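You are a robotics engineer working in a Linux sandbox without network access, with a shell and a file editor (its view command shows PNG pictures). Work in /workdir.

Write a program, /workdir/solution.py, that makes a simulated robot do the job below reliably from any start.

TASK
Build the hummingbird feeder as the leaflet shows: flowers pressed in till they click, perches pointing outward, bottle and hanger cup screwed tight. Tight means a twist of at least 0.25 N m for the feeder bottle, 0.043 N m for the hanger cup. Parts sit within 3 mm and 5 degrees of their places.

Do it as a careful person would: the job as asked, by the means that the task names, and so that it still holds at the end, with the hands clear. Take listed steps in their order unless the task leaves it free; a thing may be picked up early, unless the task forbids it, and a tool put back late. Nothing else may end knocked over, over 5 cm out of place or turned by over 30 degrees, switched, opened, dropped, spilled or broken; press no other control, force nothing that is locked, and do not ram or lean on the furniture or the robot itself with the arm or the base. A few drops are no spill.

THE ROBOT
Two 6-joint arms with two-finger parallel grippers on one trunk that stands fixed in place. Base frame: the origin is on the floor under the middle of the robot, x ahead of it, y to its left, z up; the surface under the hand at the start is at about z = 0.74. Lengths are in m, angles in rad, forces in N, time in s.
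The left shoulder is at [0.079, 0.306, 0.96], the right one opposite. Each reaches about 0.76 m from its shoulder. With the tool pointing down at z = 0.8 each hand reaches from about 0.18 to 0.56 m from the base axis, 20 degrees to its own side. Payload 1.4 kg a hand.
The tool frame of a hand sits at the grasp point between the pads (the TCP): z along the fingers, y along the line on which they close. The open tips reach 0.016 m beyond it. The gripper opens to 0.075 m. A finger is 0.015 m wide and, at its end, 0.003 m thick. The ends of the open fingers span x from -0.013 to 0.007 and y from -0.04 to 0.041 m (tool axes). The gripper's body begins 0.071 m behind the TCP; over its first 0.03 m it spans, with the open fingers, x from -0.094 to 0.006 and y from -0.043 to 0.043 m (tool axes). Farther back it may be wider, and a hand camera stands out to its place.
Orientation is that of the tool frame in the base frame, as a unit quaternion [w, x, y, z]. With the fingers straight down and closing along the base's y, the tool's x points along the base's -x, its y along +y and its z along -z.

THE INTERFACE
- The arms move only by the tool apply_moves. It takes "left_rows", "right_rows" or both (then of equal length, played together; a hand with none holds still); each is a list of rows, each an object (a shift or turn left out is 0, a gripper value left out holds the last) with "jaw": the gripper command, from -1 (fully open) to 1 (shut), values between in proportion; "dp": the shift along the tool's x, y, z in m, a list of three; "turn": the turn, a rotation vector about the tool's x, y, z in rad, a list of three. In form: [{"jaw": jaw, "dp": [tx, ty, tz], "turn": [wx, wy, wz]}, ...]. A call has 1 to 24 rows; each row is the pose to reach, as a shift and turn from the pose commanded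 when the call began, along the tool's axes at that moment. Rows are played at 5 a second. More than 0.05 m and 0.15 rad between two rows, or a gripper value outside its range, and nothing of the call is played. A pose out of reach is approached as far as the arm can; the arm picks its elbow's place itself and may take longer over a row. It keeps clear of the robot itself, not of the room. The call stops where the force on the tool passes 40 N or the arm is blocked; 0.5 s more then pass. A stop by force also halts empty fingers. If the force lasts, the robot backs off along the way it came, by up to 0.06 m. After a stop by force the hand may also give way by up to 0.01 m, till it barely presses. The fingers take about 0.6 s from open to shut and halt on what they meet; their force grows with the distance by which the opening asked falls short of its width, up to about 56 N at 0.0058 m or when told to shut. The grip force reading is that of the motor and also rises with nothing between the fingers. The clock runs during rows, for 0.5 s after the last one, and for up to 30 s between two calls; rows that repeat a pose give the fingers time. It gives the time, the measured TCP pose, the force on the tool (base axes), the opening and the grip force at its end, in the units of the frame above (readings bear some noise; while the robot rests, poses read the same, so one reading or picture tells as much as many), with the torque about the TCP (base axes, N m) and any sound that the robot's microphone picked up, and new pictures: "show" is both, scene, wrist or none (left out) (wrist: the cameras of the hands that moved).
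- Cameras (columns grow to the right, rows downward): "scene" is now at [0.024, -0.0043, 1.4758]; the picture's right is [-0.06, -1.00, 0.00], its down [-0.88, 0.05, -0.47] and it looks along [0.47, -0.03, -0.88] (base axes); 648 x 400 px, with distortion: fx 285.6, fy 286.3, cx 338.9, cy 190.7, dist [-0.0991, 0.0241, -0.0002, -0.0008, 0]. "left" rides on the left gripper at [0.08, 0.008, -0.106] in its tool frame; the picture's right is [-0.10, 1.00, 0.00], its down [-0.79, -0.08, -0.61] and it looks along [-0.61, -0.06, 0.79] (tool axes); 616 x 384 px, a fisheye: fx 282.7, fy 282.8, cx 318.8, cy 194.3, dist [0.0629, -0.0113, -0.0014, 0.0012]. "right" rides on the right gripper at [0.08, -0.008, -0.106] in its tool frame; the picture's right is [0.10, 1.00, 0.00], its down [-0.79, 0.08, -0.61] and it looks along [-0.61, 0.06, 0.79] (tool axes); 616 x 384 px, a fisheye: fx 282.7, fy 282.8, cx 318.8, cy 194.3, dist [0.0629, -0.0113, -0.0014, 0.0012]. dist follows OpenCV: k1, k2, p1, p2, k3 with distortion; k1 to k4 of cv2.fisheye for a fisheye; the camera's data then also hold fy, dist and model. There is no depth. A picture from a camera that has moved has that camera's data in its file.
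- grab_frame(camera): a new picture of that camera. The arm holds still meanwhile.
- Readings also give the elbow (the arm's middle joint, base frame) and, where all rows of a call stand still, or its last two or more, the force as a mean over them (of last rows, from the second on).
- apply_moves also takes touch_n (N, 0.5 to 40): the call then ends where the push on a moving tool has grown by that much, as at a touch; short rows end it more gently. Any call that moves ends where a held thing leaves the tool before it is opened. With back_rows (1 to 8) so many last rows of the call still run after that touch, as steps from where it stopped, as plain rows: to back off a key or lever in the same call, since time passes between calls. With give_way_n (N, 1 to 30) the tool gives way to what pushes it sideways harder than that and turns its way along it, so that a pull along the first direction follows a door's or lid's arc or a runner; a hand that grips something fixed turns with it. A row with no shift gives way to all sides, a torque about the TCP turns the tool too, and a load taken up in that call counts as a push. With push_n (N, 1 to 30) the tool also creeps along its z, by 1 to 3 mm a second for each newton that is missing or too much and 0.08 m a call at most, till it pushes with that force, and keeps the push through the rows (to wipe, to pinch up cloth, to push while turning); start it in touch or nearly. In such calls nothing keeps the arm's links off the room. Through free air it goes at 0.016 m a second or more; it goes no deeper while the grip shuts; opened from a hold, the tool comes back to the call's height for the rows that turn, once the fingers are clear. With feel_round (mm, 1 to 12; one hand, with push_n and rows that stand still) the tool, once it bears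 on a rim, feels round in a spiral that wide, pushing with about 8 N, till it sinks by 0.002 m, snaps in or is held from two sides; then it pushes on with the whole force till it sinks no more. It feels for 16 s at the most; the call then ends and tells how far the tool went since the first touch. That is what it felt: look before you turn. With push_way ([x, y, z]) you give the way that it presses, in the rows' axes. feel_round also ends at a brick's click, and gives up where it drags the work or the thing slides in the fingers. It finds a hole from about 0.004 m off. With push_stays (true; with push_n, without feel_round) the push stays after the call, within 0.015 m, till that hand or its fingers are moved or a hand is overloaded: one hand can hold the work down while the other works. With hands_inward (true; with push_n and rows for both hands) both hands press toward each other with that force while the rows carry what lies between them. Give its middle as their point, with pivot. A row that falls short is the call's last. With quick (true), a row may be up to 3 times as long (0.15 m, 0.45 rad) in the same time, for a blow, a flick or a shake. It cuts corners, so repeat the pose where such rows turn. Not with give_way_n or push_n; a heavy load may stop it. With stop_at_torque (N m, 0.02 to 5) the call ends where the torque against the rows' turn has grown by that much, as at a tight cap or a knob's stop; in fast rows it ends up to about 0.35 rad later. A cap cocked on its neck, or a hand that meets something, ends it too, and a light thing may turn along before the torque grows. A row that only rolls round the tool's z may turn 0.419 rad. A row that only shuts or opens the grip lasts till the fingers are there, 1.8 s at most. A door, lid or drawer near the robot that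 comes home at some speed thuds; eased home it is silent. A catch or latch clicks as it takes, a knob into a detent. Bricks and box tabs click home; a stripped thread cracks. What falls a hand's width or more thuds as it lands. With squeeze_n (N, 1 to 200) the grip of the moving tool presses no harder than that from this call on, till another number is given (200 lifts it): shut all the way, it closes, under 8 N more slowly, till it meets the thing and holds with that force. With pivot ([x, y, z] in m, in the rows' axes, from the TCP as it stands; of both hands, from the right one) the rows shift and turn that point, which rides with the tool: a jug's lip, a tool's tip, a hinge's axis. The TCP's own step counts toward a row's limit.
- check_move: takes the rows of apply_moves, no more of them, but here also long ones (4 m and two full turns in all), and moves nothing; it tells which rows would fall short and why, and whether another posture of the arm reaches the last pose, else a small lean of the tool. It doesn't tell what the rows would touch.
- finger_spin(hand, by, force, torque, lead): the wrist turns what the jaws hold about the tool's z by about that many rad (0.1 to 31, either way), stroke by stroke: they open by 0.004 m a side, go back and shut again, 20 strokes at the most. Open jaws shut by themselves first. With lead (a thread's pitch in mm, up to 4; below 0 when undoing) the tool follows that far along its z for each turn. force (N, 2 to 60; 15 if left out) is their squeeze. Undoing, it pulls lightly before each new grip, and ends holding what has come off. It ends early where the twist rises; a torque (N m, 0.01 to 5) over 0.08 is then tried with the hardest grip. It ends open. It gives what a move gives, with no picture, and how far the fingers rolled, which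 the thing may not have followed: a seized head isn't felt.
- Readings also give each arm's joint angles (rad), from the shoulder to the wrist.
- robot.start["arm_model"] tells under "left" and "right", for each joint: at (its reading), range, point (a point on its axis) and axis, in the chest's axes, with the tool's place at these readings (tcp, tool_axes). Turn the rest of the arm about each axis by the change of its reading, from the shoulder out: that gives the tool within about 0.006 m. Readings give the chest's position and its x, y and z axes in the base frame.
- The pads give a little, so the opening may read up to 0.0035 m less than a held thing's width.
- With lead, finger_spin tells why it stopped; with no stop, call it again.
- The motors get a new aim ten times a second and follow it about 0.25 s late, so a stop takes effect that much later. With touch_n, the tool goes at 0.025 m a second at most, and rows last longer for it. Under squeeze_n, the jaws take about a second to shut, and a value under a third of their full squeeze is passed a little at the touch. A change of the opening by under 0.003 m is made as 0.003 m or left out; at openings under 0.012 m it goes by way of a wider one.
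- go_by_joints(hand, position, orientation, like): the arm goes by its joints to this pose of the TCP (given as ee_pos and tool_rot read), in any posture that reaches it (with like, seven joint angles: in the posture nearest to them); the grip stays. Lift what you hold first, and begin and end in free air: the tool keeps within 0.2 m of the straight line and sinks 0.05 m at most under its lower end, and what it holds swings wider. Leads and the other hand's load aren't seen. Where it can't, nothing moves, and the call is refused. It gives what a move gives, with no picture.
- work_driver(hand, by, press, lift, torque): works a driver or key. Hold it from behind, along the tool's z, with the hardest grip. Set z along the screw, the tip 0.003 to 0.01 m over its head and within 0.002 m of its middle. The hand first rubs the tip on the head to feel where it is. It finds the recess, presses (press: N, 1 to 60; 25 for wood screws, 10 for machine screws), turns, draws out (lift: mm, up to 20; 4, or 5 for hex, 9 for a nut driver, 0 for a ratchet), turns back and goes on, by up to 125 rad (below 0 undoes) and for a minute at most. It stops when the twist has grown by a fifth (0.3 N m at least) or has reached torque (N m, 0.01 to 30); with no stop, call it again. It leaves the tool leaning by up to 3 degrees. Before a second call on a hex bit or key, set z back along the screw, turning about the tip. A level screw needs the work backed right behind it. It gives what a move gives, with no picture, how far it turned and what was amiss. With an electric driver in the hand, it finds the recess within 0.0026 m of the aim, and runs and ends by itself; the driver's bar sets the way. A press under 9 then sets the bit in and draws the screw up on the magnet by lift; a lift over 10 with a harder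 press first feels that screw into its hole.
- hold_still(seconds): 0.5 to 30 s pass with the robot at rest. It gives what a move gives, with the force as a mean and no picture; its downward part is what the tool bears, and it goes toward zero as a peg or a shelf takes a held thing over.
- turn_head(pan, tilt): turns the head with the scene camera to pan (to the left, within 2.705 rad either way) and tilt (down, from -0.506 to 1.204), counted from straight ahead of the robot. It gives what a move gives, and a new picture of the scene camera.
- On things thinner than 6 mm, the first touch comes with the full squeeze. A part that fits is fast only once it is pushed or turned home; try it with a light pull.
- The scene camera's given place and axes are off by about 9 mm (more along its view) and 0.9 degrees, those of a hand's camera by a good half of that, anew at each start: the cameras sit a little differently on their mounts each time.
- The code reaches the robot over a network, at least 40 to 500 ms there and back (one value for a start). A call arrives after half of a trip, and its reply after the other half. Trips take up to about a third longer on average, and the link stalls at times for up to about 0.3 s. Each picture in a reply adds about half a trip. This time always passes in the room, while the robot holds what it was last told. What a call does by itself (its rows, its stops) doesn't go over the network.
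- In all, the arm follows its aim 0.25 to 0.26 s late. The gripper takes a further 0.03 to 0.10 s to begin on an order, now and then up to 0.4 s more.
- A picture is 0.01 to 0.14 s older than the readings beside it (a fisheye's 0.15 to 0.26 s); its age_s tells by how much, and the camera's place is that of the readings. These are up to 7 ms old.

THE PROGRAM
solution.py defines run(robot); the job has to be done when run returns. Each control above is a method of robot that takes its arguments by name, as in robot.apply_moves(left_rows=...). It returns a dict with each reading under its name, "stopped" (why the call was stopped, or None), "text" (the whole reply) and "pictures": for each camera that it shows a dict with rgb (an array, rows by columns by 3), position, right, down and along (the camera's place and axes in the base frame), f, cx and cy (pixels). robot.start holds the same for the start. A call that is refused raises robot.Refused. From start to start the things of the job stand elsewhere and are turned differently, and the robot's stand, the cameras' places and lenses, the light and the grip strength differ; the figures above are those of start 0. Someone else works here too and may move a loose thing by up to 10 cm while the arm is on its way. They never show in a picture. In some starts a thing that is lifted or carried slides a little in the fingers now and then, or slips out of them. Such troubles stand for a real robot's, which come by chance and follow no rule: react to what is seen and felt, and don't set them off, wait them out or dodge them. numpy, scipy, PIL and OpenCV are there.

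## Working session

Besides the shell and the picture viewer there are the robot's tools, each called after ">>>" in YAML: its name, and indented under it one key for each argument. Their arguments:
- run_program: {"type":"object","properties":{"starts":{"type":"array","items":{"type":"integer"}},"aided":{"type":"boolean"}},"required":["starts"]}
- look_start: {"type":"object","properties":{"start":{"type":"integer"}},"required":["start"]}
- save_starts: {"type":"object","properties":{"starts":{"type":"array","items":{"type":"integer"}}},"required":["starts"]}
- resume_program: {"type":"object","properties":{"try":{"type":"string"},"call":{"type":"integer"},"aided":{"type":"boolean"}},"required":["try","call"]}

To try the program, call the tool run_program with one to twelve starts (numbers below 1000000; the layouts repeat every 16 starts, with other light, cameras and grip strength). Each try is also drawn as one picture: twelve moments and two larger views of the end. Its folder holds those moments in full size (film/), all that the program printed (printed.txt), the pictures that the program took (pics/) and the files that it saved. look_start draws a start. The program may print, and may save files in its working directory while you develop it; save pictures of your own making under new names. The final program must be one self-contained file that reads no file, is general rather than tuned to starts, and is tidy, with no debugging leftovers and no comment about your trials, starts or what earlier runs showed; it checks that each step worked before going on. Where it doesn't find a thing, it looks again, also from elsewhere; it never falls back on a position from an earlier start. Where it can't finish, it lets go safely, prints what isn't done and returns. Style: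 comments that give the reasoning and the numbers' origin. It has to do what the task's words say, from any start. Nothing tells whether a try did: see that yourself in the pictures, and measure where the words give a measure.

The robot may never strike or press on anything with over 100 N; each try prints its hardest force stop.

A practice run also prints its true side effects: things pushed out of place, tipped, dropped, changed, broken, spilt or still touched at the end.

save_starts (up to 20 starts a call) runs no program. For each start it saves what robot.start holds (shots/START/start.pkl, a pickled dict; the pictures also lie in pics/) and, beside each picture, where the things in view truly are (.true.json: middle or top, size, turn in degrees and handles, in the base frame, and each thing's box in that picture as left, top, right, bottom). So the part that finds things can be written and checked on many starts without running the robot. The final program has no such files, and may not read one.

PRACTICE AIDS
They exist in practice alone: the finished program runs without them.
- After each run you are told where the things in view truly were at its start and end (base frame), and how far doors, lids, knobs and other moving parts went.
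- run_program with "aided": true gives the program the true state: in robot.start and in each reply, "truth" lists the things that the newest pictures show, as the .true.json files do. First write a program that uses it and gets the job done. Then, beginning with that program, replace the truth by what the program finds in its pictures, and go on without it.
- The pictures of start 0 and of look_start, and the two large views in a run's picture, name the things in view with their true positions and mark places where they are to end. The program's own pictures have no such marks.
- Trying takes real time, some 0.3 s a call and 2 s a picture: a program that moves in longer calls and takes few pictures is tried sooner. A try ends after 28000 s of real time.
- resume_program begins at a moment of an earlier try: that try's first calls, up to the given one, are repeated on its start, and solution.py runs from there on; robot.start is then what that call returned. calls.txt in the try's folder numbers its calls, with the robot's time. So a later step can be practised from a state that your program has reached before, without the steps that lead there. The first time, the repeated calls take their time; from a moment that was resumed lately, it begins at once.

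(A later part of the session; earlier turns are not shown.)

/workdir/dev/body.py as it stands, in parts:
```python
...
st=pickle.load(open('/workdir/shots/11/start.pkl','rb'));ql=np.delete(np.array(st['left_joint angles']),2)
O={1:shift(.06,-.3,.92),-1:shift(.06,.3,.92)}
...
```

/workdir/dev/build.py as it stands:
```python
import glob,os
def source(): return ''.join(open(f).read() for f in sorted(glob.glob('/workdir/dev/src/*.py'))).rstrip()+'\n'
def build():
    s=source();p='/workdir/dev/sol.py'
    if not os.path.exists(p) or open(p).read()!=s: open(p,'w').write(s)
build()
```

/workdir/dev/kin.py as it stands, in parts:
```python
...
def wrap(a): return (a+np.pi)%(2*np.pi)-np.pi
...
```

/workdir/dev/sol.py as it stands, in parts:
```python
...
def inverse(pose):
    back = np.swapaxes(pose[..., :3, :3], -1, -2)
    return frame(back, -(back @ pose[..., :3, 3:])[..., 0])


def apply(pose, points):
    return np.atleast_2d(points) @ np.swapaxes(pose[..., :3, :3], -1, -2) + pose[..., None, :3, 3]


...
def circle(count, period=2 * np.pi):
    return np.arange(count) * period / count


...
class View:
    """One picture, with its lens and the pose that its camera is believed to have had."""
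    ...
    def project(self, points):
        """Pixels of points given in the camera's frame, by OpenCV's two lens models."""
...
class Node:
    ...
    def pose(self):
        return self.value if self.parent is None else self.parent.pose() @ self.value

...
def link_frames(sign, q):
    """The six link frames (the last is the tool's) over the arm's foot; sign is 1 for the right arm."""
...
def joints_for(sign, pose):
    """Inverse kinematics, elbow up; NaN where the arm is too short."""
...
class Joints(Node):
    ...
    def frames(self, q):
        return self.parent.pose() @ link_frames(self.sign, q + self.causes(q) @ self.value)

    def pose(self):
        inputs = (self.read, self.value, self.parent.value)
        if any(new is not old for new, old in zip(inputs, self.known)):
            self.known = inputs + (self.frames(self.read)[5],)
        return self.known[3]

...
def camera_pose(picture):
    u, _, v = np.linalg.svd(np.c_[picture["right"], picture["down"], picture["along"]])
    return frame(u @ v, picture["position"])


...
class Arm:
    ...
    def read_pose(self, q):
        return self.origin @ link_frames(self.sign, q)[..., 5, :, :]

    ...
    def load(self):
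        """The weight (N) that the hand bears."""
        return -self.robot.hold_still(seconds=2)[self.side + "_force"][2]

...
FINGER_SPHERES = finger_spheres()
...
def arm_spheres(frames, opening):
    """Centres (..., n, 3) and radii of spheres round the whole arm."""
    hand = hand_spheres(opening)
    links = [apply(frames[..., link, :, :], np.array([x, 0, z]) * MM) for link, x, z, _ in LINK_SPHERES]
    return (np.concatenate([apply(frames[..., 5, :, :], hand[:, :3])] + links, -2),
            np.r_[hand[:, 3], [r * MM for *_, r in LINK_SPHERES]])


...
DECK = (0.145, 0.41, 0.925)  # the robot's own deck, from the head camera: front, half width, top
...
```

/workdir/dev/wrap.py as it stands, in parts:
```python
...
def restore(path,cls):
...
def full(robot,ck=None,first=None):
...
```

```bash
cd /workdir; ls runs/013_start8/ov | grep -E "bottle|flower4" | head; ls runs/013_start8/pics | head -80 | tr '\n' ' '; grep -n "IDENT" runs/013_start8/log.txt | cut -c1-120; cat dev/body.py | head -40; cat dev/sheet.py
```

```text
0049id0_bottle.jpg
0049id1_bottle.jpg
0074id0_flower4.jpg
0074id1_flower4.jpg
0105id0_bottleB.jpg
0105id1_bottleB.jpg
0113R_bottle.jpg
000_left.json 000_left.png 000_right.json 000_right.png 000_scene.json 000_scene.png 005_scene.json 005_scene.png 009_left.json 009_left.png 012_left.json 012_left.png 016_left.json 016_left.png 018_left.json 018_left.png 022_left.json 022_left.png 029_right.json 029_right.png 032_right.json 032_right.png 037_right.json 037_right.png 041_right.json 041_right.png 043_right.json 043_right.png 047_scene.json 047_scene.png 049_left.json 049_left.png 053_left.json 053_left.png 060_right.json 060_right.png 064_right.json 064_right.png 067_right.json 067_right.png 069_right.json 069_right.png 072_left.json 072_left.png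 074_left.json 074_left.png 077_left.json 077_left.png 080_left.json 080_left.png 083_left.json 083_left.png 086_left.json 086_left.png 091_left.json 091_left.png 095_left.json 095_left.png 101_right.json 101_right.png 105_right.json 105_right.png 107_right.json 107_right.png 111_right.json 111_right.png 113_right.json 113_right.png 117_right.json 117_right.png 119_right.json 119_right.png 122_right.json 122_right.png 125_left.json 125_left.png 127_left.json 127_left.png 129_right.json 129_right.png 21:[41] IDENT at [0.275 0.166] -> cover(263.6 173.2 0.1 | yaw 64.9 tilt 0.1) [0.79 0.62 0.79 0.61 0.79 0.62 0.09 0.04 0.
23:[49] IDENT at [ 0.218 -0.188] -> bottle(175.3 -248.7 32.0 | yaw 177.1 tilt 89.9) [0.82 0.73 0.22 0.28 0.16 0.24 0.74 
26:[53] IDENT at [ 0.296 -0.224] -> None [0.32 0.24 0.21 0.37 0.32 0.18 0.37 0.17 0.25 0.21 0.23 0.22] 2.0s
29:[57] IDENT at [0.338 0.193] -> None [0.06 0.04 0.06 0.04 0.06 0.04 0.03 0.06 0.05 0.02 0.03 0.03] 2.1s
33:[62] IDENT at [0.302 0.268] -> flower8(284.5 262.7 -1.5 | yaw 1.1 tilt 3.0) [0.88 0.44 0.45 0.84 0.42 0.39 0.41 0.4  
39:[67] IDENT at [0.356 0.196] -> flower6(336.3 191.9 24.2 | yaw 79.6 tilt 179.5) [0.82 0.8  0.57 0.46 0.82 0.45 0.8  0.
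45:[74] IDENT at [0.212 0.076] -> flower4(184.8 76.7 -1.6 | yaw 162.9 tilt 0.9) [0.85 0.85 0.85 0.85 0.46 0.51 0.43 0.48
47:[82] IDENT at [ 0.419 -0.182] -> perch9(362.3 -172.5 8.0 | yaw -14.1 tilt 11.9) [0.83 0.28 0.84 0.82 0.82 0.3  0.26 0
50:[87] IDENT at [ 0.431 -0.269] -> None [0.45 0.23 0.19 0.5  0.51 0.25 0.22 0.3  0.26 0.23 0.16 0.23] 2.4s
52:[92] IDENT at [ 0.278 -0.419] -> perch7(229.2 -420.0 1.1 | yaw 47.5 tilt 35.5) [0.47 0.74 0.19 0.23 0.47 0.48 0.29 0.
54:[97] IDENT at [ 0.443 -0.341] -> perchB(399.5 -271.4 -0.8 | yaw -79.4 tilt 0.1) [0.19 0.14 0.12 0.13 0.41 0.45 0.18 0
62:[101] IDENT at [0.398 0.175] -> flowerB(387.4 234.5 -1.8 | yaw 84.2 tilt 0.1) [0.33 0.34 0.34 0.33 0.33 0.34 0.65 0.1
68:[105] IDENT at [ 0.263 -0.284] -> bottleB(240.5 -214.4 -0.3 | yaw -100.6 tilt 0.0) [0.73 0.6  0.73 0.61 0.61 0.73] 1.
74:[113] IDENT at [ 0.257 -0.221] -> cup(275.5 -204.1 30.8 | yaw -58.8 tilt 90.2) [0.68 0.64 0.37 0.25 0.69 0.65 0.34 0.
78:[117] IDENT at [ 0.407 -0.269] -> perch5(370.6 -253.5 7.8 | yaw -15.9 tilt 10.1) [0.81 0.41 0.83 0.81 0.82 0.27 0.79 
import sys;sys.path.insert(0,'/workdir/dev')
import build,pickle,re
from sol import *
np.set_printoptions(precision=3,suppress=True,linewidth=200)
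D=pickle.load(open('/workdir/runs/016_start11/probe.pkl','rb'))
st=pickle.load(open('/workdir/shots/11/start.pkl','rb'));ql=np.delete(np.array(st['left_joint angles']),2)
O={1:shift(.06,-.3,.92),-1:shift(.06,.3,.92)}
B=[];A=[]
for d in D:
    m=re.search(r'\(row (\d+): ([^;]*); short by ([\d.]+) m and ([\d.]+)',d['text'])
    if not m: continue
    k=int(m[1])-4
    if k<1 or float(m[3])>.0205 or float(m[4])>.003: continue
    P=shift(float(m[3]))@d['poses'][k];q=joints_for(1,inverse(O[1])@P)
    (B if 'body' in m[2] else A).append(q)
B=np.array(B);A=np.array(A)
FL=O[-1]@link_frames(-1,ql)
if __name__=='__main__':
    print(len(B),len(A))
    F=O[1]@link_frames(1,B);c,r=arm_spheres(F,.075);x,y,z=np.moveaxis(c,-1,0)
    g=np.linalg.norm(np.maximum([x-DECK[0],abs(y)-DECK[1],z-DECK[2]],0),axis=0)-r
    nf=2*len(FINGER_SPHERES)
    for i in np.argsort(g.min(1))[::3]:
        k=g[i].argmin();print('%.0f'%(g[i,k]*1e3),k-nf,c[i,k],'tcp',F[i,5,:3,3],'x',F[i,5,:3,0],'z',F[i,5,:3,2])
    F=O[1]@link_frames(1,A);c,r=arm_spheres(F,.075);c2,r2=arm_spheres(FL,.075)
    print(np.sort([gaps(ci,r,c2,r2).min()*1e3 for ci in c]).round())
import sys,pickle,cv2,numpy as np
def sheet(pics,out,box=(208,20,428,220),z=2,cols=4):
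    ims=[]
    for i,p in pics:
        im=p['pic']['rgb'][:,:,::-1][box[1]:box[3],box[0]:box[2]]
        im=cv2.resize(im,None,fx=z,fy=z,interpolation=cv2.INTER_CUBIC)
        cv2.putText(im,f"{i} {p['cam'][0]} {p['tag']}",(4,16),0,0.5,(255,255,255),1)
        ims.append(im)
    while len(ims)%cols: ims.append(np.zeros_like(ims[0]))
    cv2.imwrite(out,np.vstack([np.hstack(ims[i:i+cols]) for i in range(0,len(ims),cols)]))
if __name__=='__main__':
    d=pickle.load(open(sys.argv[1],'rb'))
    idx=eval(sys.argv[2]); kw=eval('dict('+(sys.argv[3] if len(sys.argv)>3 else '')+')')
    sheet([(i,d['pics'][i]) for i in idx],'tmp/a.png',**kw)
```

View /workdir/runs/013_start8/film.png

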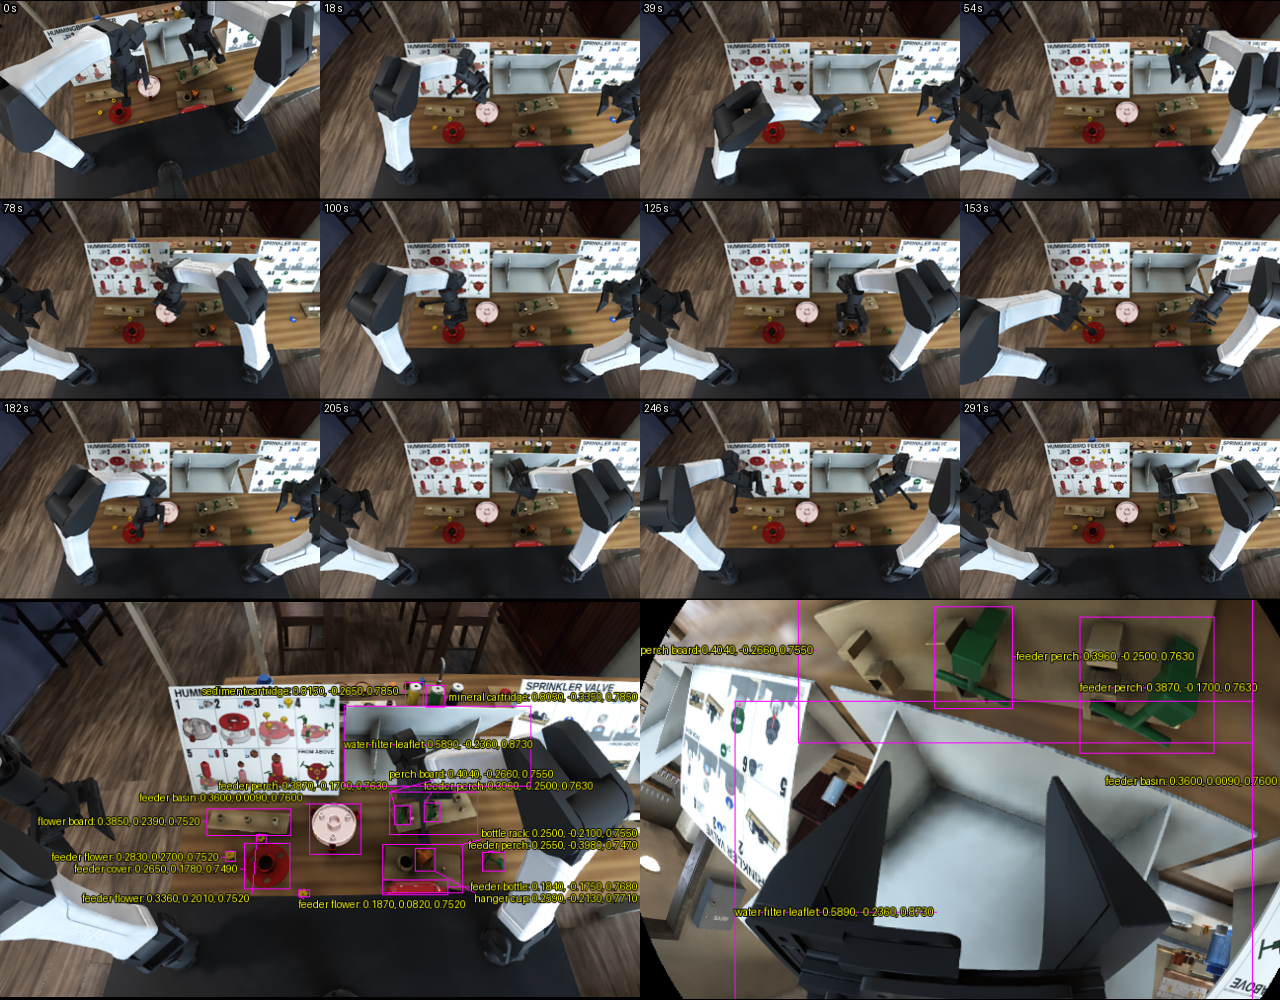

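```bash
cd /workdir/runs/013_start8/pics; python3 -c "
import cv2,numpy as np
ims=[cv2.imread(f+'.png') for f in ('049_left','053_left','072_left','074_left')]
ims=[np.clip(i*1.5,0,255).astype(np.uint8) for i in ims]
cv2.imwrite('/workdir/tmp/a.png',np.vstack([np.hstack(ims[:2]),np.hstack(ims[2:])]))"; cd /workdir; OMP_NUM_THREADS=1 python3 dev/body.py | cut -c1-170
```

```text
161 30
-42 27 [ 0.148 -0.169  0.93 ] tcp [ 0.336 -0.123  0.81 ] x [ 0.47  -0.779  0.415] z [ 0.816  0.203 -0.541]
-27 19 [ 0.105 -0.182  0.886] tcp [ 0.189 -0.209  0.768] x [-0.954  0.3    0.   ] z [-0. -0. -1.]
-27 19 [ 0.134 -0.305  0.891] tcp [ 0.144 -0.348  0.751] x [-0.769 -0.157  0.619] z [-0.488 -0.481 -0.728]
-27 19 [ 0.111 -0.362  0.89 ] tcp [ 0.166 -0.452  0.788] x [-0.484  0.86  -0.163] z [ 0.108 -0.126 -0.986]
-27 19 [ 0.143 -0.173  0.751] tcp [ 0.288 -0.195  0.752] x [-0.64  -0.243 -0.729] z [ 0.755 -0.374 -0.539]
-27 19 [ 0.132 -0.137  0.9  ] tcp [ 0.16  -0.166  0.758] x [-0.901  0.099  0.423] z [-0.434 -0.168 -0.885]
-24 19 [ 0.091 -0.374  0.928] tcp [ 0.178 -0.385  0.81 ] x [-0.993  0.12  -0.   ] z [ 0. -0. -1.]
-19 19 [ 0.13  -0.131  0.933] tcp [ 0.18  -0.091  0.8  ] x [-0.95  -0.184  0.252] z [-0.287  0.2   -0.937]
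-15 19 [ 0.157 -0.403  0.891] tcp [ 0.216 -0.337  0.773] x [-0.67  -0.743 -0.   ] z [ 0.  0. -1.]
-11 -81 [ 0.132 -0.25   0.922] tcp [ 0.206 -0.308  0.869] x [ 0.312 -0.95  -0.   ] z [-0.  0. -1.]
-10 19 [ 0.147 -0.148  0.942] tcp [ 0.208 -0.211  0.824] x [-0.689  0.725 -0.   ] z [ 0. -0. -1.]
-7 -6 [ 0.148 -0.306  0.904] tcp [ 0.212 -0.237  0.851] x [ 0.16   0.987 -0.   ] z [ 0. -0. -1.]
-7 -13 [ 0.143 -0.333  0.919] tcp [ 0.175 -0.298  0.888] x [-0.594  0.804 -0.   ] z [ 0. -0. -1.]
-5 27 [ 0.179 -0.244  0.951] tcp [ 0.234 -0.094  0.785] x [-0.209 -0.433 -0.877] z [ 0.101  0.883 -0.459]
-4 19 [ 0.168 -0.008  0.902] tcp [ 0.234 -0.093  0.802] x [-0.447  0.878 -0.169] z [ 0.223 -0.073 -0.972]
-2 15 [ 0.162 -0.429  0.949] tcp [ 0.268 -0.414  0.774] x [0.423 0.902 0.085] z [ 0.437 -0.121 -0.891]
0 19 [0.172 0.04  0.916] tcp [0.196 0.119 0.794] x [-0.668  0.198  0.717] z [-0.296  0.813 -0.501]
4 12 [ 0.176 -0.155  0.952] tcp [ 0.248 -0.238  0.897] x [-0.04  -0.88   0.474] z [ 0.643 -0.386 -0.662]
5 19 [ 0.176 -0.415  0.856] tcp [ 0.274 -0.346  0.769] x [-0.81  -0.504 -0.298] z [ 0.224  0.204 -0.953]
5 19 [ 0.177 -0.398  0.819] tcp [ 0.312 -0.411  0.761] x [-0.841 -0.417 -0.345] z [ 0.514 -0.418 -0.749]
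7 19 [ 0.053 -0.442  0.934] tcp [ 0.187 -0.416  0.88 ] x [-0.777  0.63   0.001] z [ 0.561  0.692 -0.456]
7 19 [ 0.168 -0.263  0.95 ] tcp [ 0.196 -0.175  0.836] x [-0.802  0.033  0.596] z [-0.358  0.773 -0.524]
8 19 [ 0.18  -0.335  0.864] tcp [ 0.289 -0.397  0.787] x [-0.703  0.621 -0.348] z [ 0.399 -0.061 -0.915]
9 19 [ 0.148 -0.158  0.961] tcp [ 0.204 -0.226  0.843] x [-0.639  0.769 -0.   ] z [ 0. -0. -1.]
10 19 [ 0.182 -0.35   0.835] tcp [ 0.32  -0.385  0.798] x [-0.701  0.379 -0.604] z [ 0.648 -0.016 -0.762]
11 19 [ 0.183 -0.352  0.805] tcp [ 0.245 -0.483  0.778] x [-0.859  0.343 -0.38 ] z [-0.113 -0.851 -0.513]
12 19 [ 0.095 -0.449  0.914] tcp [ 0.17  -0.471  0.789] x [-0.994  0.014  0.109] z [-0.11  -0.177 -0.978]
12 -81 [ 0.168 -0.204  0.865] tcp [ 0.247 -0.254  0.812] x [ 0.411 -0.912 -0.   ] z [ 0.  0. -1.]
12 19 [ 0.115 -0.336  0.964] tcp [ 0.198 -0.308  0.846] x [-0.947 -0.322 -0.   ] z [ 0.  0. -1.]
13 -75 [ 0.16  -0.332  0.772] tcp [ 0.191 -0.35   0.751] x [ 0.404  0.869 -0.287] z [-0.773  0.155 -0.616]
14 19 [ 0.186 -0.01   0.864] tcp [0.28  0.01  0.752] x [-0.696  0.644  0.319] z [ 0.276  0.649 -0.709]
15 19 [ 0.187 -0.326  0.865] tcp [ 0.271 -0.419  0.788] x [-0.305  0.909 -0.285] z [ 0.487 -0.109 -0.867]
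15 19 [ 0.172 -0.396  0.957] tcp [ 0.148 -0.462  0.828] x [-0.477  0.802  0.359] z [-0.556  0.04  -0.83 ]
17 -81 [ 0.173 -0.259  0.863] tcp [ 0.252 -0.3    0.802] x [ 0.787 -0.601  0.14 ] z [-0.226 -0.492 -0.841]
19 27 [ 0.212 -0.101  0.855] tcp [ 0.412 -0.079  0.767] x [ 0.224 -0.904  0.363] z [ 0.918  0.07  -0.39 ]
19 -81 [ 0.175 -0.127  0.856] tcp [ 0.215 -0.116  0.757] x [ 0.164 -0.592 -0.789] z [-0.373  0.703 -0.605]
20 19 [ 0.191 -0.416  0.902] tcp [ 0.225 -0.335  0.784] x [-0.385 -0.923 -0.   ] z [ 0.  0. -1.]
20 -147 [ 0.166 -0.395  0.844] tcp [ 0.188 -0.431  0.837] x [-0.783 -0.395  0.48 ] z [-0.579  0.181 -0.795]
20 -76 [ 0.176 -0.403  0.856] tcp [ 0.205 -0.377  0.793] x [-0.903  0.147 -0.405] z [ 0.296  0.894 -0.336]
21 -76 [ 0.176 -0.417  0.846] tcp [ 0.179 -0.469  0.793] x [-0.992 -0.123 -0.   ] z [ 0.  0. -1.]
21 -5 [ 0.176 -0.416  0.863] tcp [ 0.248 -0.377  0.81 ] x [ 0.378  0.926 -0.   ] z [-0. -0. -1.]
22 -81 [ 0.177 -0.305  0.844] tcp [ 0.235 -0.379  0.791] x [ 0.078 -0.997 -0.   ] z [-0.  0. -1.]
22 -76 [ 0.177 -0.189  0.849] tcp [ 0.226 -0.207  0.796] x [-0.296 -0.955 -0.   ] z [ 0.  0. -1.]
22 -81 [ 0.178 -0.242  0.827] tcp [ 0.246 -0.307  0.774] x [ 0.228 -0.974 -0.   ] z [ 0.  0. -1.]
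23 -81 [ 0.178 -0.287  0.823] tcp [ 0.247 -0.351  0.77 ] x [ 0.236 -0.972 -0.   ] z [ 0.  0. -1.]
23 -76 [ 0.178 -0.33   0.811] tcp [ 0.225 -0.353  0.758] x [-0.386 -0.923 -0.   ] z [-0.  0. -1.]
23 -76 [ 0.179 -0.296  0.853] tcp [ 0.228 -0.313  0.8  ] x [-0.267 -0.964 -0.   ] z [ 0.  0. -1.]
24 -81 [ 0.18  -0.255  0.832] tcp [ 0.258 -0.314  0.787] x [ 0.275 -0.962  0.002] z [ 0.135  0.036 -0.99 ]
25 -81 [ 0.181 -0.133  0.845] tcp [ 0.244 -0.114  0.76 ] x [ 0.643 -0.523 -0.559] z [-0.395  0.399 -0.828]
26 -81 [ 0.181 -0.203  0.827] tcp [ 0.269 -0.237  0.774] x [ 0.586 -0.81  -0.   ] z [-0.  0. -1.]
26 -76 [ 0.178 -0.426  0.815] tcp [ 0.224 -0.45   0.762] x [-0.412 -0.911 -0.   ] z [ 0.  0. -1.]
29 -81 [ 0.184 -0.083  0.811] tcp [ 0.277 -0.099  0.758] x [ 0.511 -0.787 -0.347] z [ 0.171  0.489 -0.856]
30 -1 [ 0.178 -0.434  0.84 ] tcp [ 0.22  -0.463  0.787] x [ 0.623  0.782 -0.   ] z [-0. -0. -1.]
31 -6 [ 0.18  -0.432  0.808] tcp [ 0.27  -0.382  0.774] x [0.717 0.563 0.41 ] z [-0.049  0.628 -0.777]
[-28. -15. -14.  -8.  -8.  -8.  -4.  -3.  -1.   2.   2.   3.   3.   4.   5.   5.   5.   5.   6.   8.   8.   9.  10.  10.  11.  12.  12.  14.  17.  19.]
```

View /workdir/tmp/a.png

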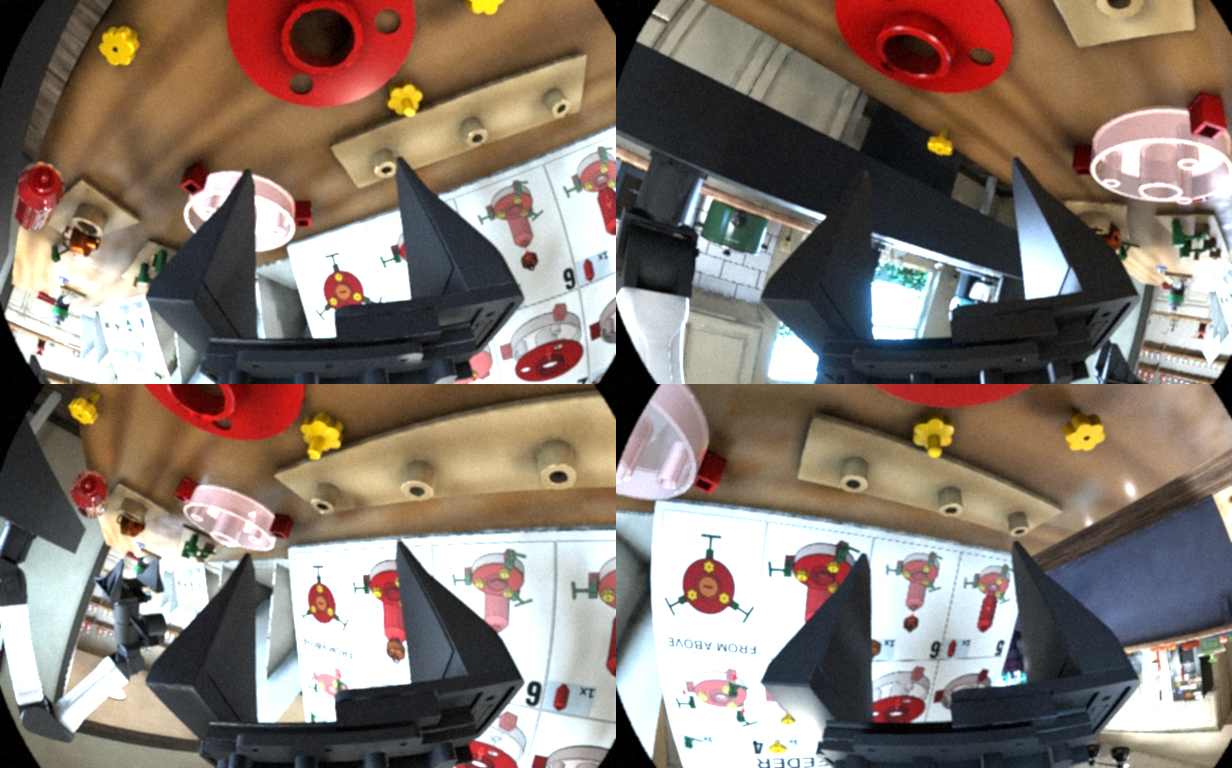

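```bash
cd /workdir/tmp/m; cat > ../../dev/deck.py <<'EOF'
from wrap import *
import wrap,json,types,re
from PIL import Image
wrap.P=types.SimpleNamespace(n=0,t=0)
job=restore('/workdir/runs/013_start8/ck/117.pkl',Job)
ims=[]
for f in ('053_left','072_left','060_right','064_right'):
    d=json.load(open(f'/workdir/runs/013_start8/pics/{f}.json'));d['rgb']=np.array(Image.open(f'/workdir/runs/013_start8/pics/{f}.png'))[:,:,:3]
    arm=job.left if 'left' in f else job.right
    v=View(d,arm.camera,arm.cast)
    read=camera_pose(d);st=pickle.load(open('/workdir/shots/8/start.pkl','rb'))
    q0=np.delete(np.array(st[arm.side+'_joint angles']),2);mount=inverse(arm.read_pose(q0))@camera_pose(st['pictures'][arm.side])
    q=joints_for(arm.sign,inverse(arm.origin)@read@inverse(mount));pose=arm.joints.frames(q)[5]@arm.camera.value
    im=np.clip(d['rgb'][:,:,::-1]*2.2,0,255).astype(np.uint8).copy()
    for z,c in((.925,(0,0,255)),(.875,(0,255,255)),(.845,(0,255,0)),(.815,(255,255,0))):
        pts=np.c_[np.full(60,.145),np.linspace(-.41,.41,60),np.full(60,z)];loc=apply(inverse(pose),pts);loc=loc[loc[:,2]>0]
        for p in v.project(loc).round().astype(int): cv2.circle(im,tuple(p.tolist()),1,c,-1)
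    pts=np.c_[np.full(60,.15),np.linspace(-.41,.41,60),np.full(60,.74)];loc=apply(inverse(pose),pts);loc=loc[loc[:,2]>0]
    for p in v.project(loc).round().astype(int): cv2.circle(im,tuple(p.tolist()),1,(255,0,255),-1)
    ims.append(im)
cv2.imwrite('/workdir/tmp/a.png',np.vstack([np.hstack(ims[:2]),np.hstack(ims[2:])]))
from body import B,O
F=O[1]@link_frames(1,B);c,r=arm_spheres(F,.075);nf=2*len(FINGER_SPHERES);keep=np.ones(len(r),bool);keep[nf+16:nf+20]=False
c,r=c[:,keep],r[keep];x,y,z=np.moveaxis(c,-1,0)
for zb in (.7,.76,.78,.8,.82,.84,.86,.88):
    g=(np.linalg.norm(np.maximum([x-DECK[0],abs(y)-DECK[1],np.maximum(z-DECK[2],zb-z)],0),axis=0)-r).min(1)*1e3
    print(zb,np.percentile(g,[0,5,25,50,75,95,100]).round(0))
EOF
OMP_NUM_THREADS=1 python3 ../../dev/deck.py
```

```text
0.7 [-42.  -9.  15.  22.  26.  71.  88.]
0.76 [-42.  -9.  15.  22.  26.  71.  88.]
0.78 [-42.  -9.  15.  22.  26.  71.  88.]
0.8 [-42.  -9.  19.  22.  26.  71.  88.]
0.82 [-42.  -9.  19.  23.  29.  71.  88.]
0.84 [-42.  -9.  19.  26.  34.  71.  88.]
0.86 [-42.  -9.  19.  30.  38.  71.  88.]
0.88 [-42.  -9.  23.  37.  48.  71.  88.]
```

View /workdir/tmp/a.png

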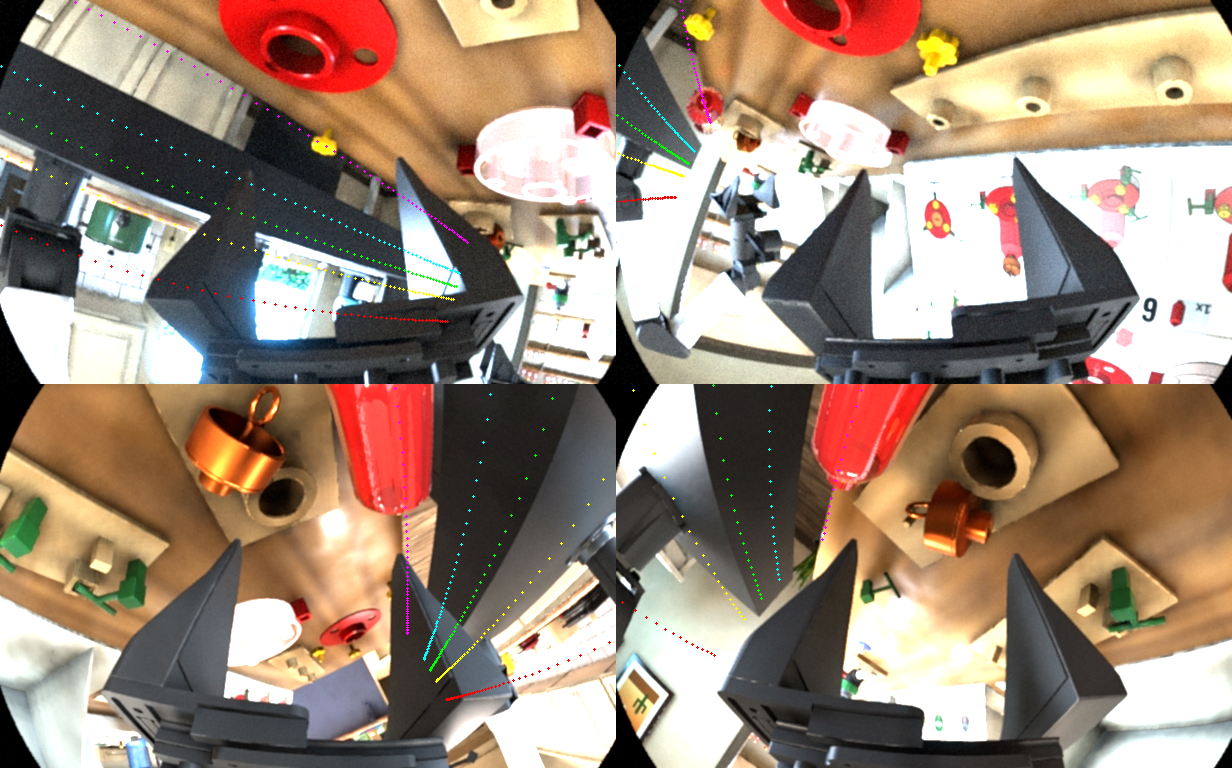

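```bash
cd /workdir/tmp/m; sed -n '/^class View/,/def outline/p' ../../dev/src/30_vision.py | head -60; cat > ../../dev/deck2.py <<'EOF'
from wrap import *
import wrap,json,types,re
from PIL import Image
from scipy.optimize import least_squares
wrap.P=types.SimpleNamespace(n=0,t=0)
job=restore('/workdir/runs/013_start8/ck/117.pkl',Job)
st=pickle.load(open('/workdir/shots/8/start.pkl','rb'))
def rays(f,pix):
    d=json.load(open(f'/workdir/runs/013_start8/pics/{f}.json'));d['rgb']=np.array(Image.open(f'/workdir/runs/013_start8/pics/{f}.png'))[:,:,:3]
    arm=job.left if 'left' in f else job.right
    v=View(d,arm.camera,arm.cast)
    q0=np.delete(np.array(st[arm.side+'_joint angles']),2);mount=inverse(arm.read_pose(q0))@camera_pose(st['pictures'][arm.side])
    q=joints_for(arm.sign,inverse(arm.origin)@camera_pose(d)@inverse(mount));pose=arm.joints.frames(q)[5]@arm.camera.value
    out=[]
    for p in pix:
        r=least_squares(lambda a:v.project(np.array([[a[0],a[1],1.]]))[0]-p,[0,0]).x
        w=pose[:3,:3]@[*r,1];o=pose[:3,3]
        out.append([o[2]+(x-o[0])*w[2]/w[0] for x in (.13,.145,.16,.175)])
    print(f,pose[:3,3],np.round(out,3).tolist())
print('bottom');rays('053_left',[(40,62),(200,133),(330,195)]);rays('060_right',[(441,30),(436,150)]);rays('064_right',[(208,20),(188,150)]);rays('072_left',[(70,70)])
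print('top');rays('060_right',[(580,20),(500,165)]);rays('064_right',[(80,20),(112,150)]);rays('053_left',[(100,182),(300,247)])
EOF
OMP_NUM_THREADS=1 python3 ../../dev/deck2.py
```

```text
class View:
    """One picture, with its lens and the pose that its camera is believed to have had."""

    def __init__(self, picture, camera, cast):
        self.image = cv2.GaussianBlur(picture["rgb"].astype(np.float32), (0, 0), 0.6)
        self.camera, self.cast, self.pose = camera, cast, camera.pose()
        self.focal = np.array([picture["f"], picture["fy"]])
        self.middle = np.array([picture["cx"], picture["cy"]])
        self.dist, self.fisheye = np.asarray(picture["dist"], float), picture["model"] == "fisheye"

    def project(self, points):
        """Pixels of points given in the camera's frame, by OpenCV's two lens models."""
        x, y, z = np.moveaxis(points, -1, 0)
        k = self.dist
        if self.fisheye:
            r = np.hypot(x, y) + 1e-12
            angle = np.arctan2(r, z)
            gain = angle * np.polyval([k[3], k[2], k[1], k[0], 1], angle ** 2) / r
            return np.stack([x * gain, y * gain], -1) * self.focal + self.middle
        x, y = x / z, y / z
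        r2 = x * x + y * y
        gain = np.polyval([k[4], k[1], k[0], 1], r2)
        return np.stack([x * gain + 2 * k[2] * x * y + k[3] * (r2 + 2 * x * x),
                         y * gain + k[2] * (r2 + 2 * y * y) + 2 * k[3] * x * y], -1) * self.focal + self.middle

    def shows(self, points):
        """Whether points in the camera's frame are in the picture; a fisheye is black beyond 1 rad."""
        pixels = self.project(points)
        return ((unit(points)[..., 2] > 0.54) & (pixels > 4).all(-1)
                & (pixels < np.array(self.image.shape[1::-1]) - 5).all(-1))

    def sample(self, pixels):
        pixels = pixels.astype(np.float32)
        return cv2.remap(self.image, pixels[..., 0], pixels[..., 1], cv2.INTER_CUBIC)

    def from_above(self, xs, ys, z):
        """The picture as it falls on a level plane (rows along x), black where it does not reach."""
        grid = np.stack(np.broadcast_arrays(xs[:, None], ys[None], z), -1)
        points = apply(inverse(self.pose), grid)
        return self.sample(self.project(points)) * self.shows(points)[..., None]

    def onto_plane(self, points, z):
        """Where the camera sees these points against a level plane (x and y)."""
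        eye = self.pose[:3, 3]
        return eye[:2] + (points[..., :2] - eye[:2]) * (z - eye[2]) / np.minimum(points[..., 2:] - eye[2], -0.01)

    def outline(self, shape, pose, bodies):
bottom
053_left [0.397 0.226 0.866] [[0.794, 0.798, 0.802, 0.806], [0.788, 0.792, 0.796, 0.801], [0.784, 0.789, 0.794, 0.798]]
060_right [ 0.243 -0.283  0.898] [[0.763, 0.781, 0.799, 0.816], [0.767, 0.784, 0.801, 0.819]]
064_right [ 0.242 -0.093  0.899] [[0.751, 0.771, 0.79, 0.81], [0.753, 0.772, 0.792, 0.811]]
072_left [0.278 0.312 0.861] [[0.737, 0.75, 0.763, 0.775]]
top
060_right [ 0.243 -0.283  0.898] [[0.85, 0.856, 0.862, 0.869], [0.84, 0.847, 0.855, 0.863]]
064_right [ 0.242 -0.093  0.899] [[0.846, 0.853, 0.86, 0.868], [0.847, 0.854, 0.861, 0.868]]
053_left [0.397 0.226 0.866] [[0.864, 0.864, 0.865, 0.865], [0.857, 0.858, 0.858, 0.859]]
```

```bash
cd /workdir/tmp/m; cat > ../../dev/deck3.py <<'EOF'
from body import *
F=O[1]@link_frames(1,B);c,r=arm_spheres(F,.075);nf=2*len(FINGER_SPHERES)
def gp(c,r,xf,hw,zb,zt):
    x,y,z=np.moveaxis(c,-1,0)
    return np.linalg.norm(np.maximum([x-xf,abs(y)-hw,np.maximum(z-zt,zb-z)],0),axis=0)-r
for cam in (0,1):
  keep=np.ones(len(r),bool);keep[nf+16:nf+20]=cam
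  for hw in (.41,.43):
    g=gp(c[:,keep],r[keep],.159,hw,.795,.861).min(1)*1e3
    print(cam,hw,np.percentile(g,[0,5,10,25,50,75,90,95,100]).round(0))
g=gp(c,r,.159,.42,.795,.861)
for i in np.argsort(g.min(1))[np.r_[0:161:9,150:161]]:
    k=g[i].argmin();k2=np.delete(g[i],range(nf+16,nf+20)).min();print('%.0f (%.0f)'%(g[i,k]*1e3,k2*1e3),k-nf,c[i,k],'tcp',F[i,5,:3,3],'x',F[i,5,:3,0],'z',F[i,5,:3,2])
EOF
OMP_NUM_THREADS=1 python3 ../../dev/deck3.py | cut -c1-150; grep -n "DECK\|SHY\|from_deck\|from_refusal" ../../dev/src/*.py | cut -c1-170
```

```text
0 0.41 [ -8.   3.   5.   6.   9.  20.  50.  75. 113.]
0 0.43 [ -8.   2.   3.   5.   8.  12.  50.  72. 113.]
1 0.41 [-24.  -8.  -6.   3.   7.  11.  21.  26.  76.]
1 0.43 [-24.  -8.  -7.   3.   6.   9.  12.  25.  76.]
-24 (28) 19 [ 0.16  -0.272  0.863] tcp [ 0.298 -0.248  0.817] x [-0.558 -0.81  -0.18 ] z [ 0.75  -0.4   -0.527]
-8 (-8) 14 [ 0.173 -0.125  0.886] tcp [ 0.336 -0.123  0.81 ] x [ 0.47  -0.779  0.415] z [ 0.816  0.203 -0.541]
-5 (9) 19 [ 0.134 -0.241  0.883] tcp [ 0.206 -0.191  0.765] x [-0.822 -0.57  -0.   ] z [ 0.  0. -1.]
0 (37) 19 [ 0.186 -0.01   0.864] tcp [0.28  0.01  0.752] x [-0.696  0.644  0.319] z [ 0.276  0.649 -0.709]
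3 (3) -120 [ 0.165 -0.222  0.863] tcp [ 0.211 -0.22   0.858] x [ 0.502 -0.865 -0.   ] z [-0.  0. -1.]
4 (4) -29 [ 0.165 -0.26   0.867] tcp [ 0.212 -0.237  0.851] x [ 0.16   0.987 -0.   ] z [ 0. -0. -1.]
5 (5) -147 [ 0.166 -0.171  0.805] tcp [ 0.2   -0.181  0.784] x [-0.338 -0.926  0.167] z [-0.758  0.162 -0.632]
5 (5) -147 [ 0.166 -0.418  0.85 ] tcp [ 0.195 -0.445  0.839] x [-0.812 -0.538 -0.225] z [-0.196  0.615 -0.764]
6 (6) -120 [ 0.167 -0.181  0.792] tcp [ 0.197 -0.201  0.762] x [ 0.179 -0.978  0.105] z [-0.669 -0.2   -0.716]
6 (6) -76 [ 0.176 -0.403  0.856] tcp [ 0.205 -0.377  0.793] x [-0.903  0.147 -0.405] z [ 0.296  0.894 -0.336]
8 (8) -1 [ 0.177 -0.202  0.819] tcp [ 0.198 -0.146  0.775] x [-0.846  0.505  0.174] z [-0.077  0.209 -0.975]
8 (8) -81 [ 0.178 -0.163  0.865] tcp [ 0.248 -0.238  0.897] x [-0.04  -0.88   0.474] z [ 0.643 -0.386 -0.662]
9 (9) -76 [ 0.178 -0.33   0.811] tcp [ 0.225 -0.353  0.758] x [-0.386 -0.923 -0.   ] z [-0.  0. -1.]
9 (9) -76 [ 0.179 -0.13   0.819] tcp [ 0.234 -0.094  0.785] x [-0.209 -0.433 -0.877] z [ 0.101  0.883 -0.459]
11 (11) -6 [ 0.18  -0.406  0.813] tcp [ 0.257 -0.331  0.808] x [0.138 0.92  0.366] z [ 0.333  0.305 -0.892]
12 (12) -6 [ 0.164 -0.442  0.835] tcp [ 0.249 -0.403  0.781] x [0.967 0.176 0.186] z [-0.074  0.886 -0.458]
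14 (14) -77 [ 0.177 -0.437  0.839] tcp [ 0.206 -0.486  0.789] x [-0.712 -0.695 -0.102] z [ 0.121  0.021 -0.992]
34 (34) -128 [ 0.184 -0.283  0.887] tcp [ 0.225 -0.268  0.896] x [ 0.674 -0.728  0.126] z [ 0.208  0.023 -0.978]
20 (20) -147 [ 0.181 -0.394  0.837] tcp [ 0.193 -0.406  0.875] x [-0.954  0.207  0.216] z [-0.292 -0.799 -0.525]
21 (21) -150 [ 0.139 -0.352  0.884] tcp [ 0.154 -0.388  0.898] x [-0.887 -0.462 -0.   ] z [ 0. -0. -1.]
25 (25) -6 [ 0.09  -0.401  0.896] tcp [ 0.191 -0.381  0.928] x [0.493 0.766 0.412] z [ 0.756 -0.144 -0.638]
34 (34) -128 [ 0.184 -0.283  0.887] tcp [ 0.225 -0.268  0.896] x [ 0.674 -0.728  0.126] z [ 0.208  0.023 -0.978]
40 (49) 19 [ 0.13  -0.326  0.928] tcp [ 0.218 -0.33   0.81 ] x [-0.999  0.043 -0.   ] z [ 0. -0. -1.]
42 (42) -147 [ 0.159 -0.215  0.905] tcp [ 0.152 -0.254  0.919] x [-0.945  0.326 -0.   ] z [ 0.  0. -1.]
47 (47) -150 [ 0.159 -0.281  0.91 ] tcp [ 0.191 -0.259  0.924] x [ 0.637 -0.771 -0.   ] z [-0.  0. -1.]
50 (50) -150 [ 0.145 -0.2    0.913] tcp [ 0.166 -0.233  0.927] x [-0.794 -0.607  0.   ] z [-0. -0. -1.]
59 (59) -72 [ 0.204 -0.292  0.902] tcp [ 0.22  -0.29   0.941] x [-0.917  0.343  0.203] z [ 0.206  0.844 -0.495]
64 (64) -75 [ 0.132 -0.337  0.927] tcp [ 0.16  -0.31   0.941] x [-0.628  0.778 -0.   ] z [ 0. -0. -1.]
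76 (113) 19 [ 0.112 -0.359  0.964] tcp [ 0.258 -0.373  0.947] x [-0.666  0.227 -0.711] z [ 0.737  0.051 -0.674]
../../dev/src/70_motion.py:3:DECK = (0.145, 0.41, 0.925)  # the robot's own deck, from the head camera: front, half width, top
../../dev/src/70_motion.py:4:SHY = 0.025  # by check_move, the robot keeps its arms this far from the deck's front
../../dev/src/70_motion.py:9:def from_deck(points):
../../dev/src/70_motion.py:10:    return np.linalg.norm(np.maximum(np.stack([points[..., 0], abs(points[..., 1]), points[..., 2]], -1) - DECK, 0), axis=-1)
../../dev/src/70_motion.py:13:def from_refusal(arm, postures, opening):
../../dev/src/70_motion.py:16:    return (from_deck(centres - SHY * X) - radii).min(-1)
../../dev/src/70_motion.py:33:        gap = np.minimum(np.minimum(z - TABLE + 2 * MM if table else 1, np.minimum(wall, from_deck(centres))) - radii, limit)
../../dev/src/70_motion.py:60:        return np.min([self.clearance(centres, radii), apart - elbow_room, from_refusal(arm, postures, arm.width)], 0)
../../dev/src/75_finder.py:124:                in_sight = apply(view.pose, 0.7 * points)[:, 0].min() > DECK[0]
../../dev/src/80_plans.py:34:                least[some] = np.minimum(self.clearance(centres, radii, without, 6 * MM), from_refusal(arm, postures[some], opening)).min(-1)
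../../dev/src/80_plans.py:72:        good[good] = np.minimum(self.clearance(centres, radii), from_refusal(giver, postures[good], 0.04)) > 0.9 * ROOM
../../dev/src/80_plans.py:95:                   from_refusal(taker, takes[k], FULL_OPENING).min()) > 0.9 * ROOM:
../../dev/src/87_sliding.py:18:        costs += 100 * np.maximum(max(self.edge + 0.08, DECK[0] + 0.19) - poses[:, 0, 3], 0) ** 0.7
```

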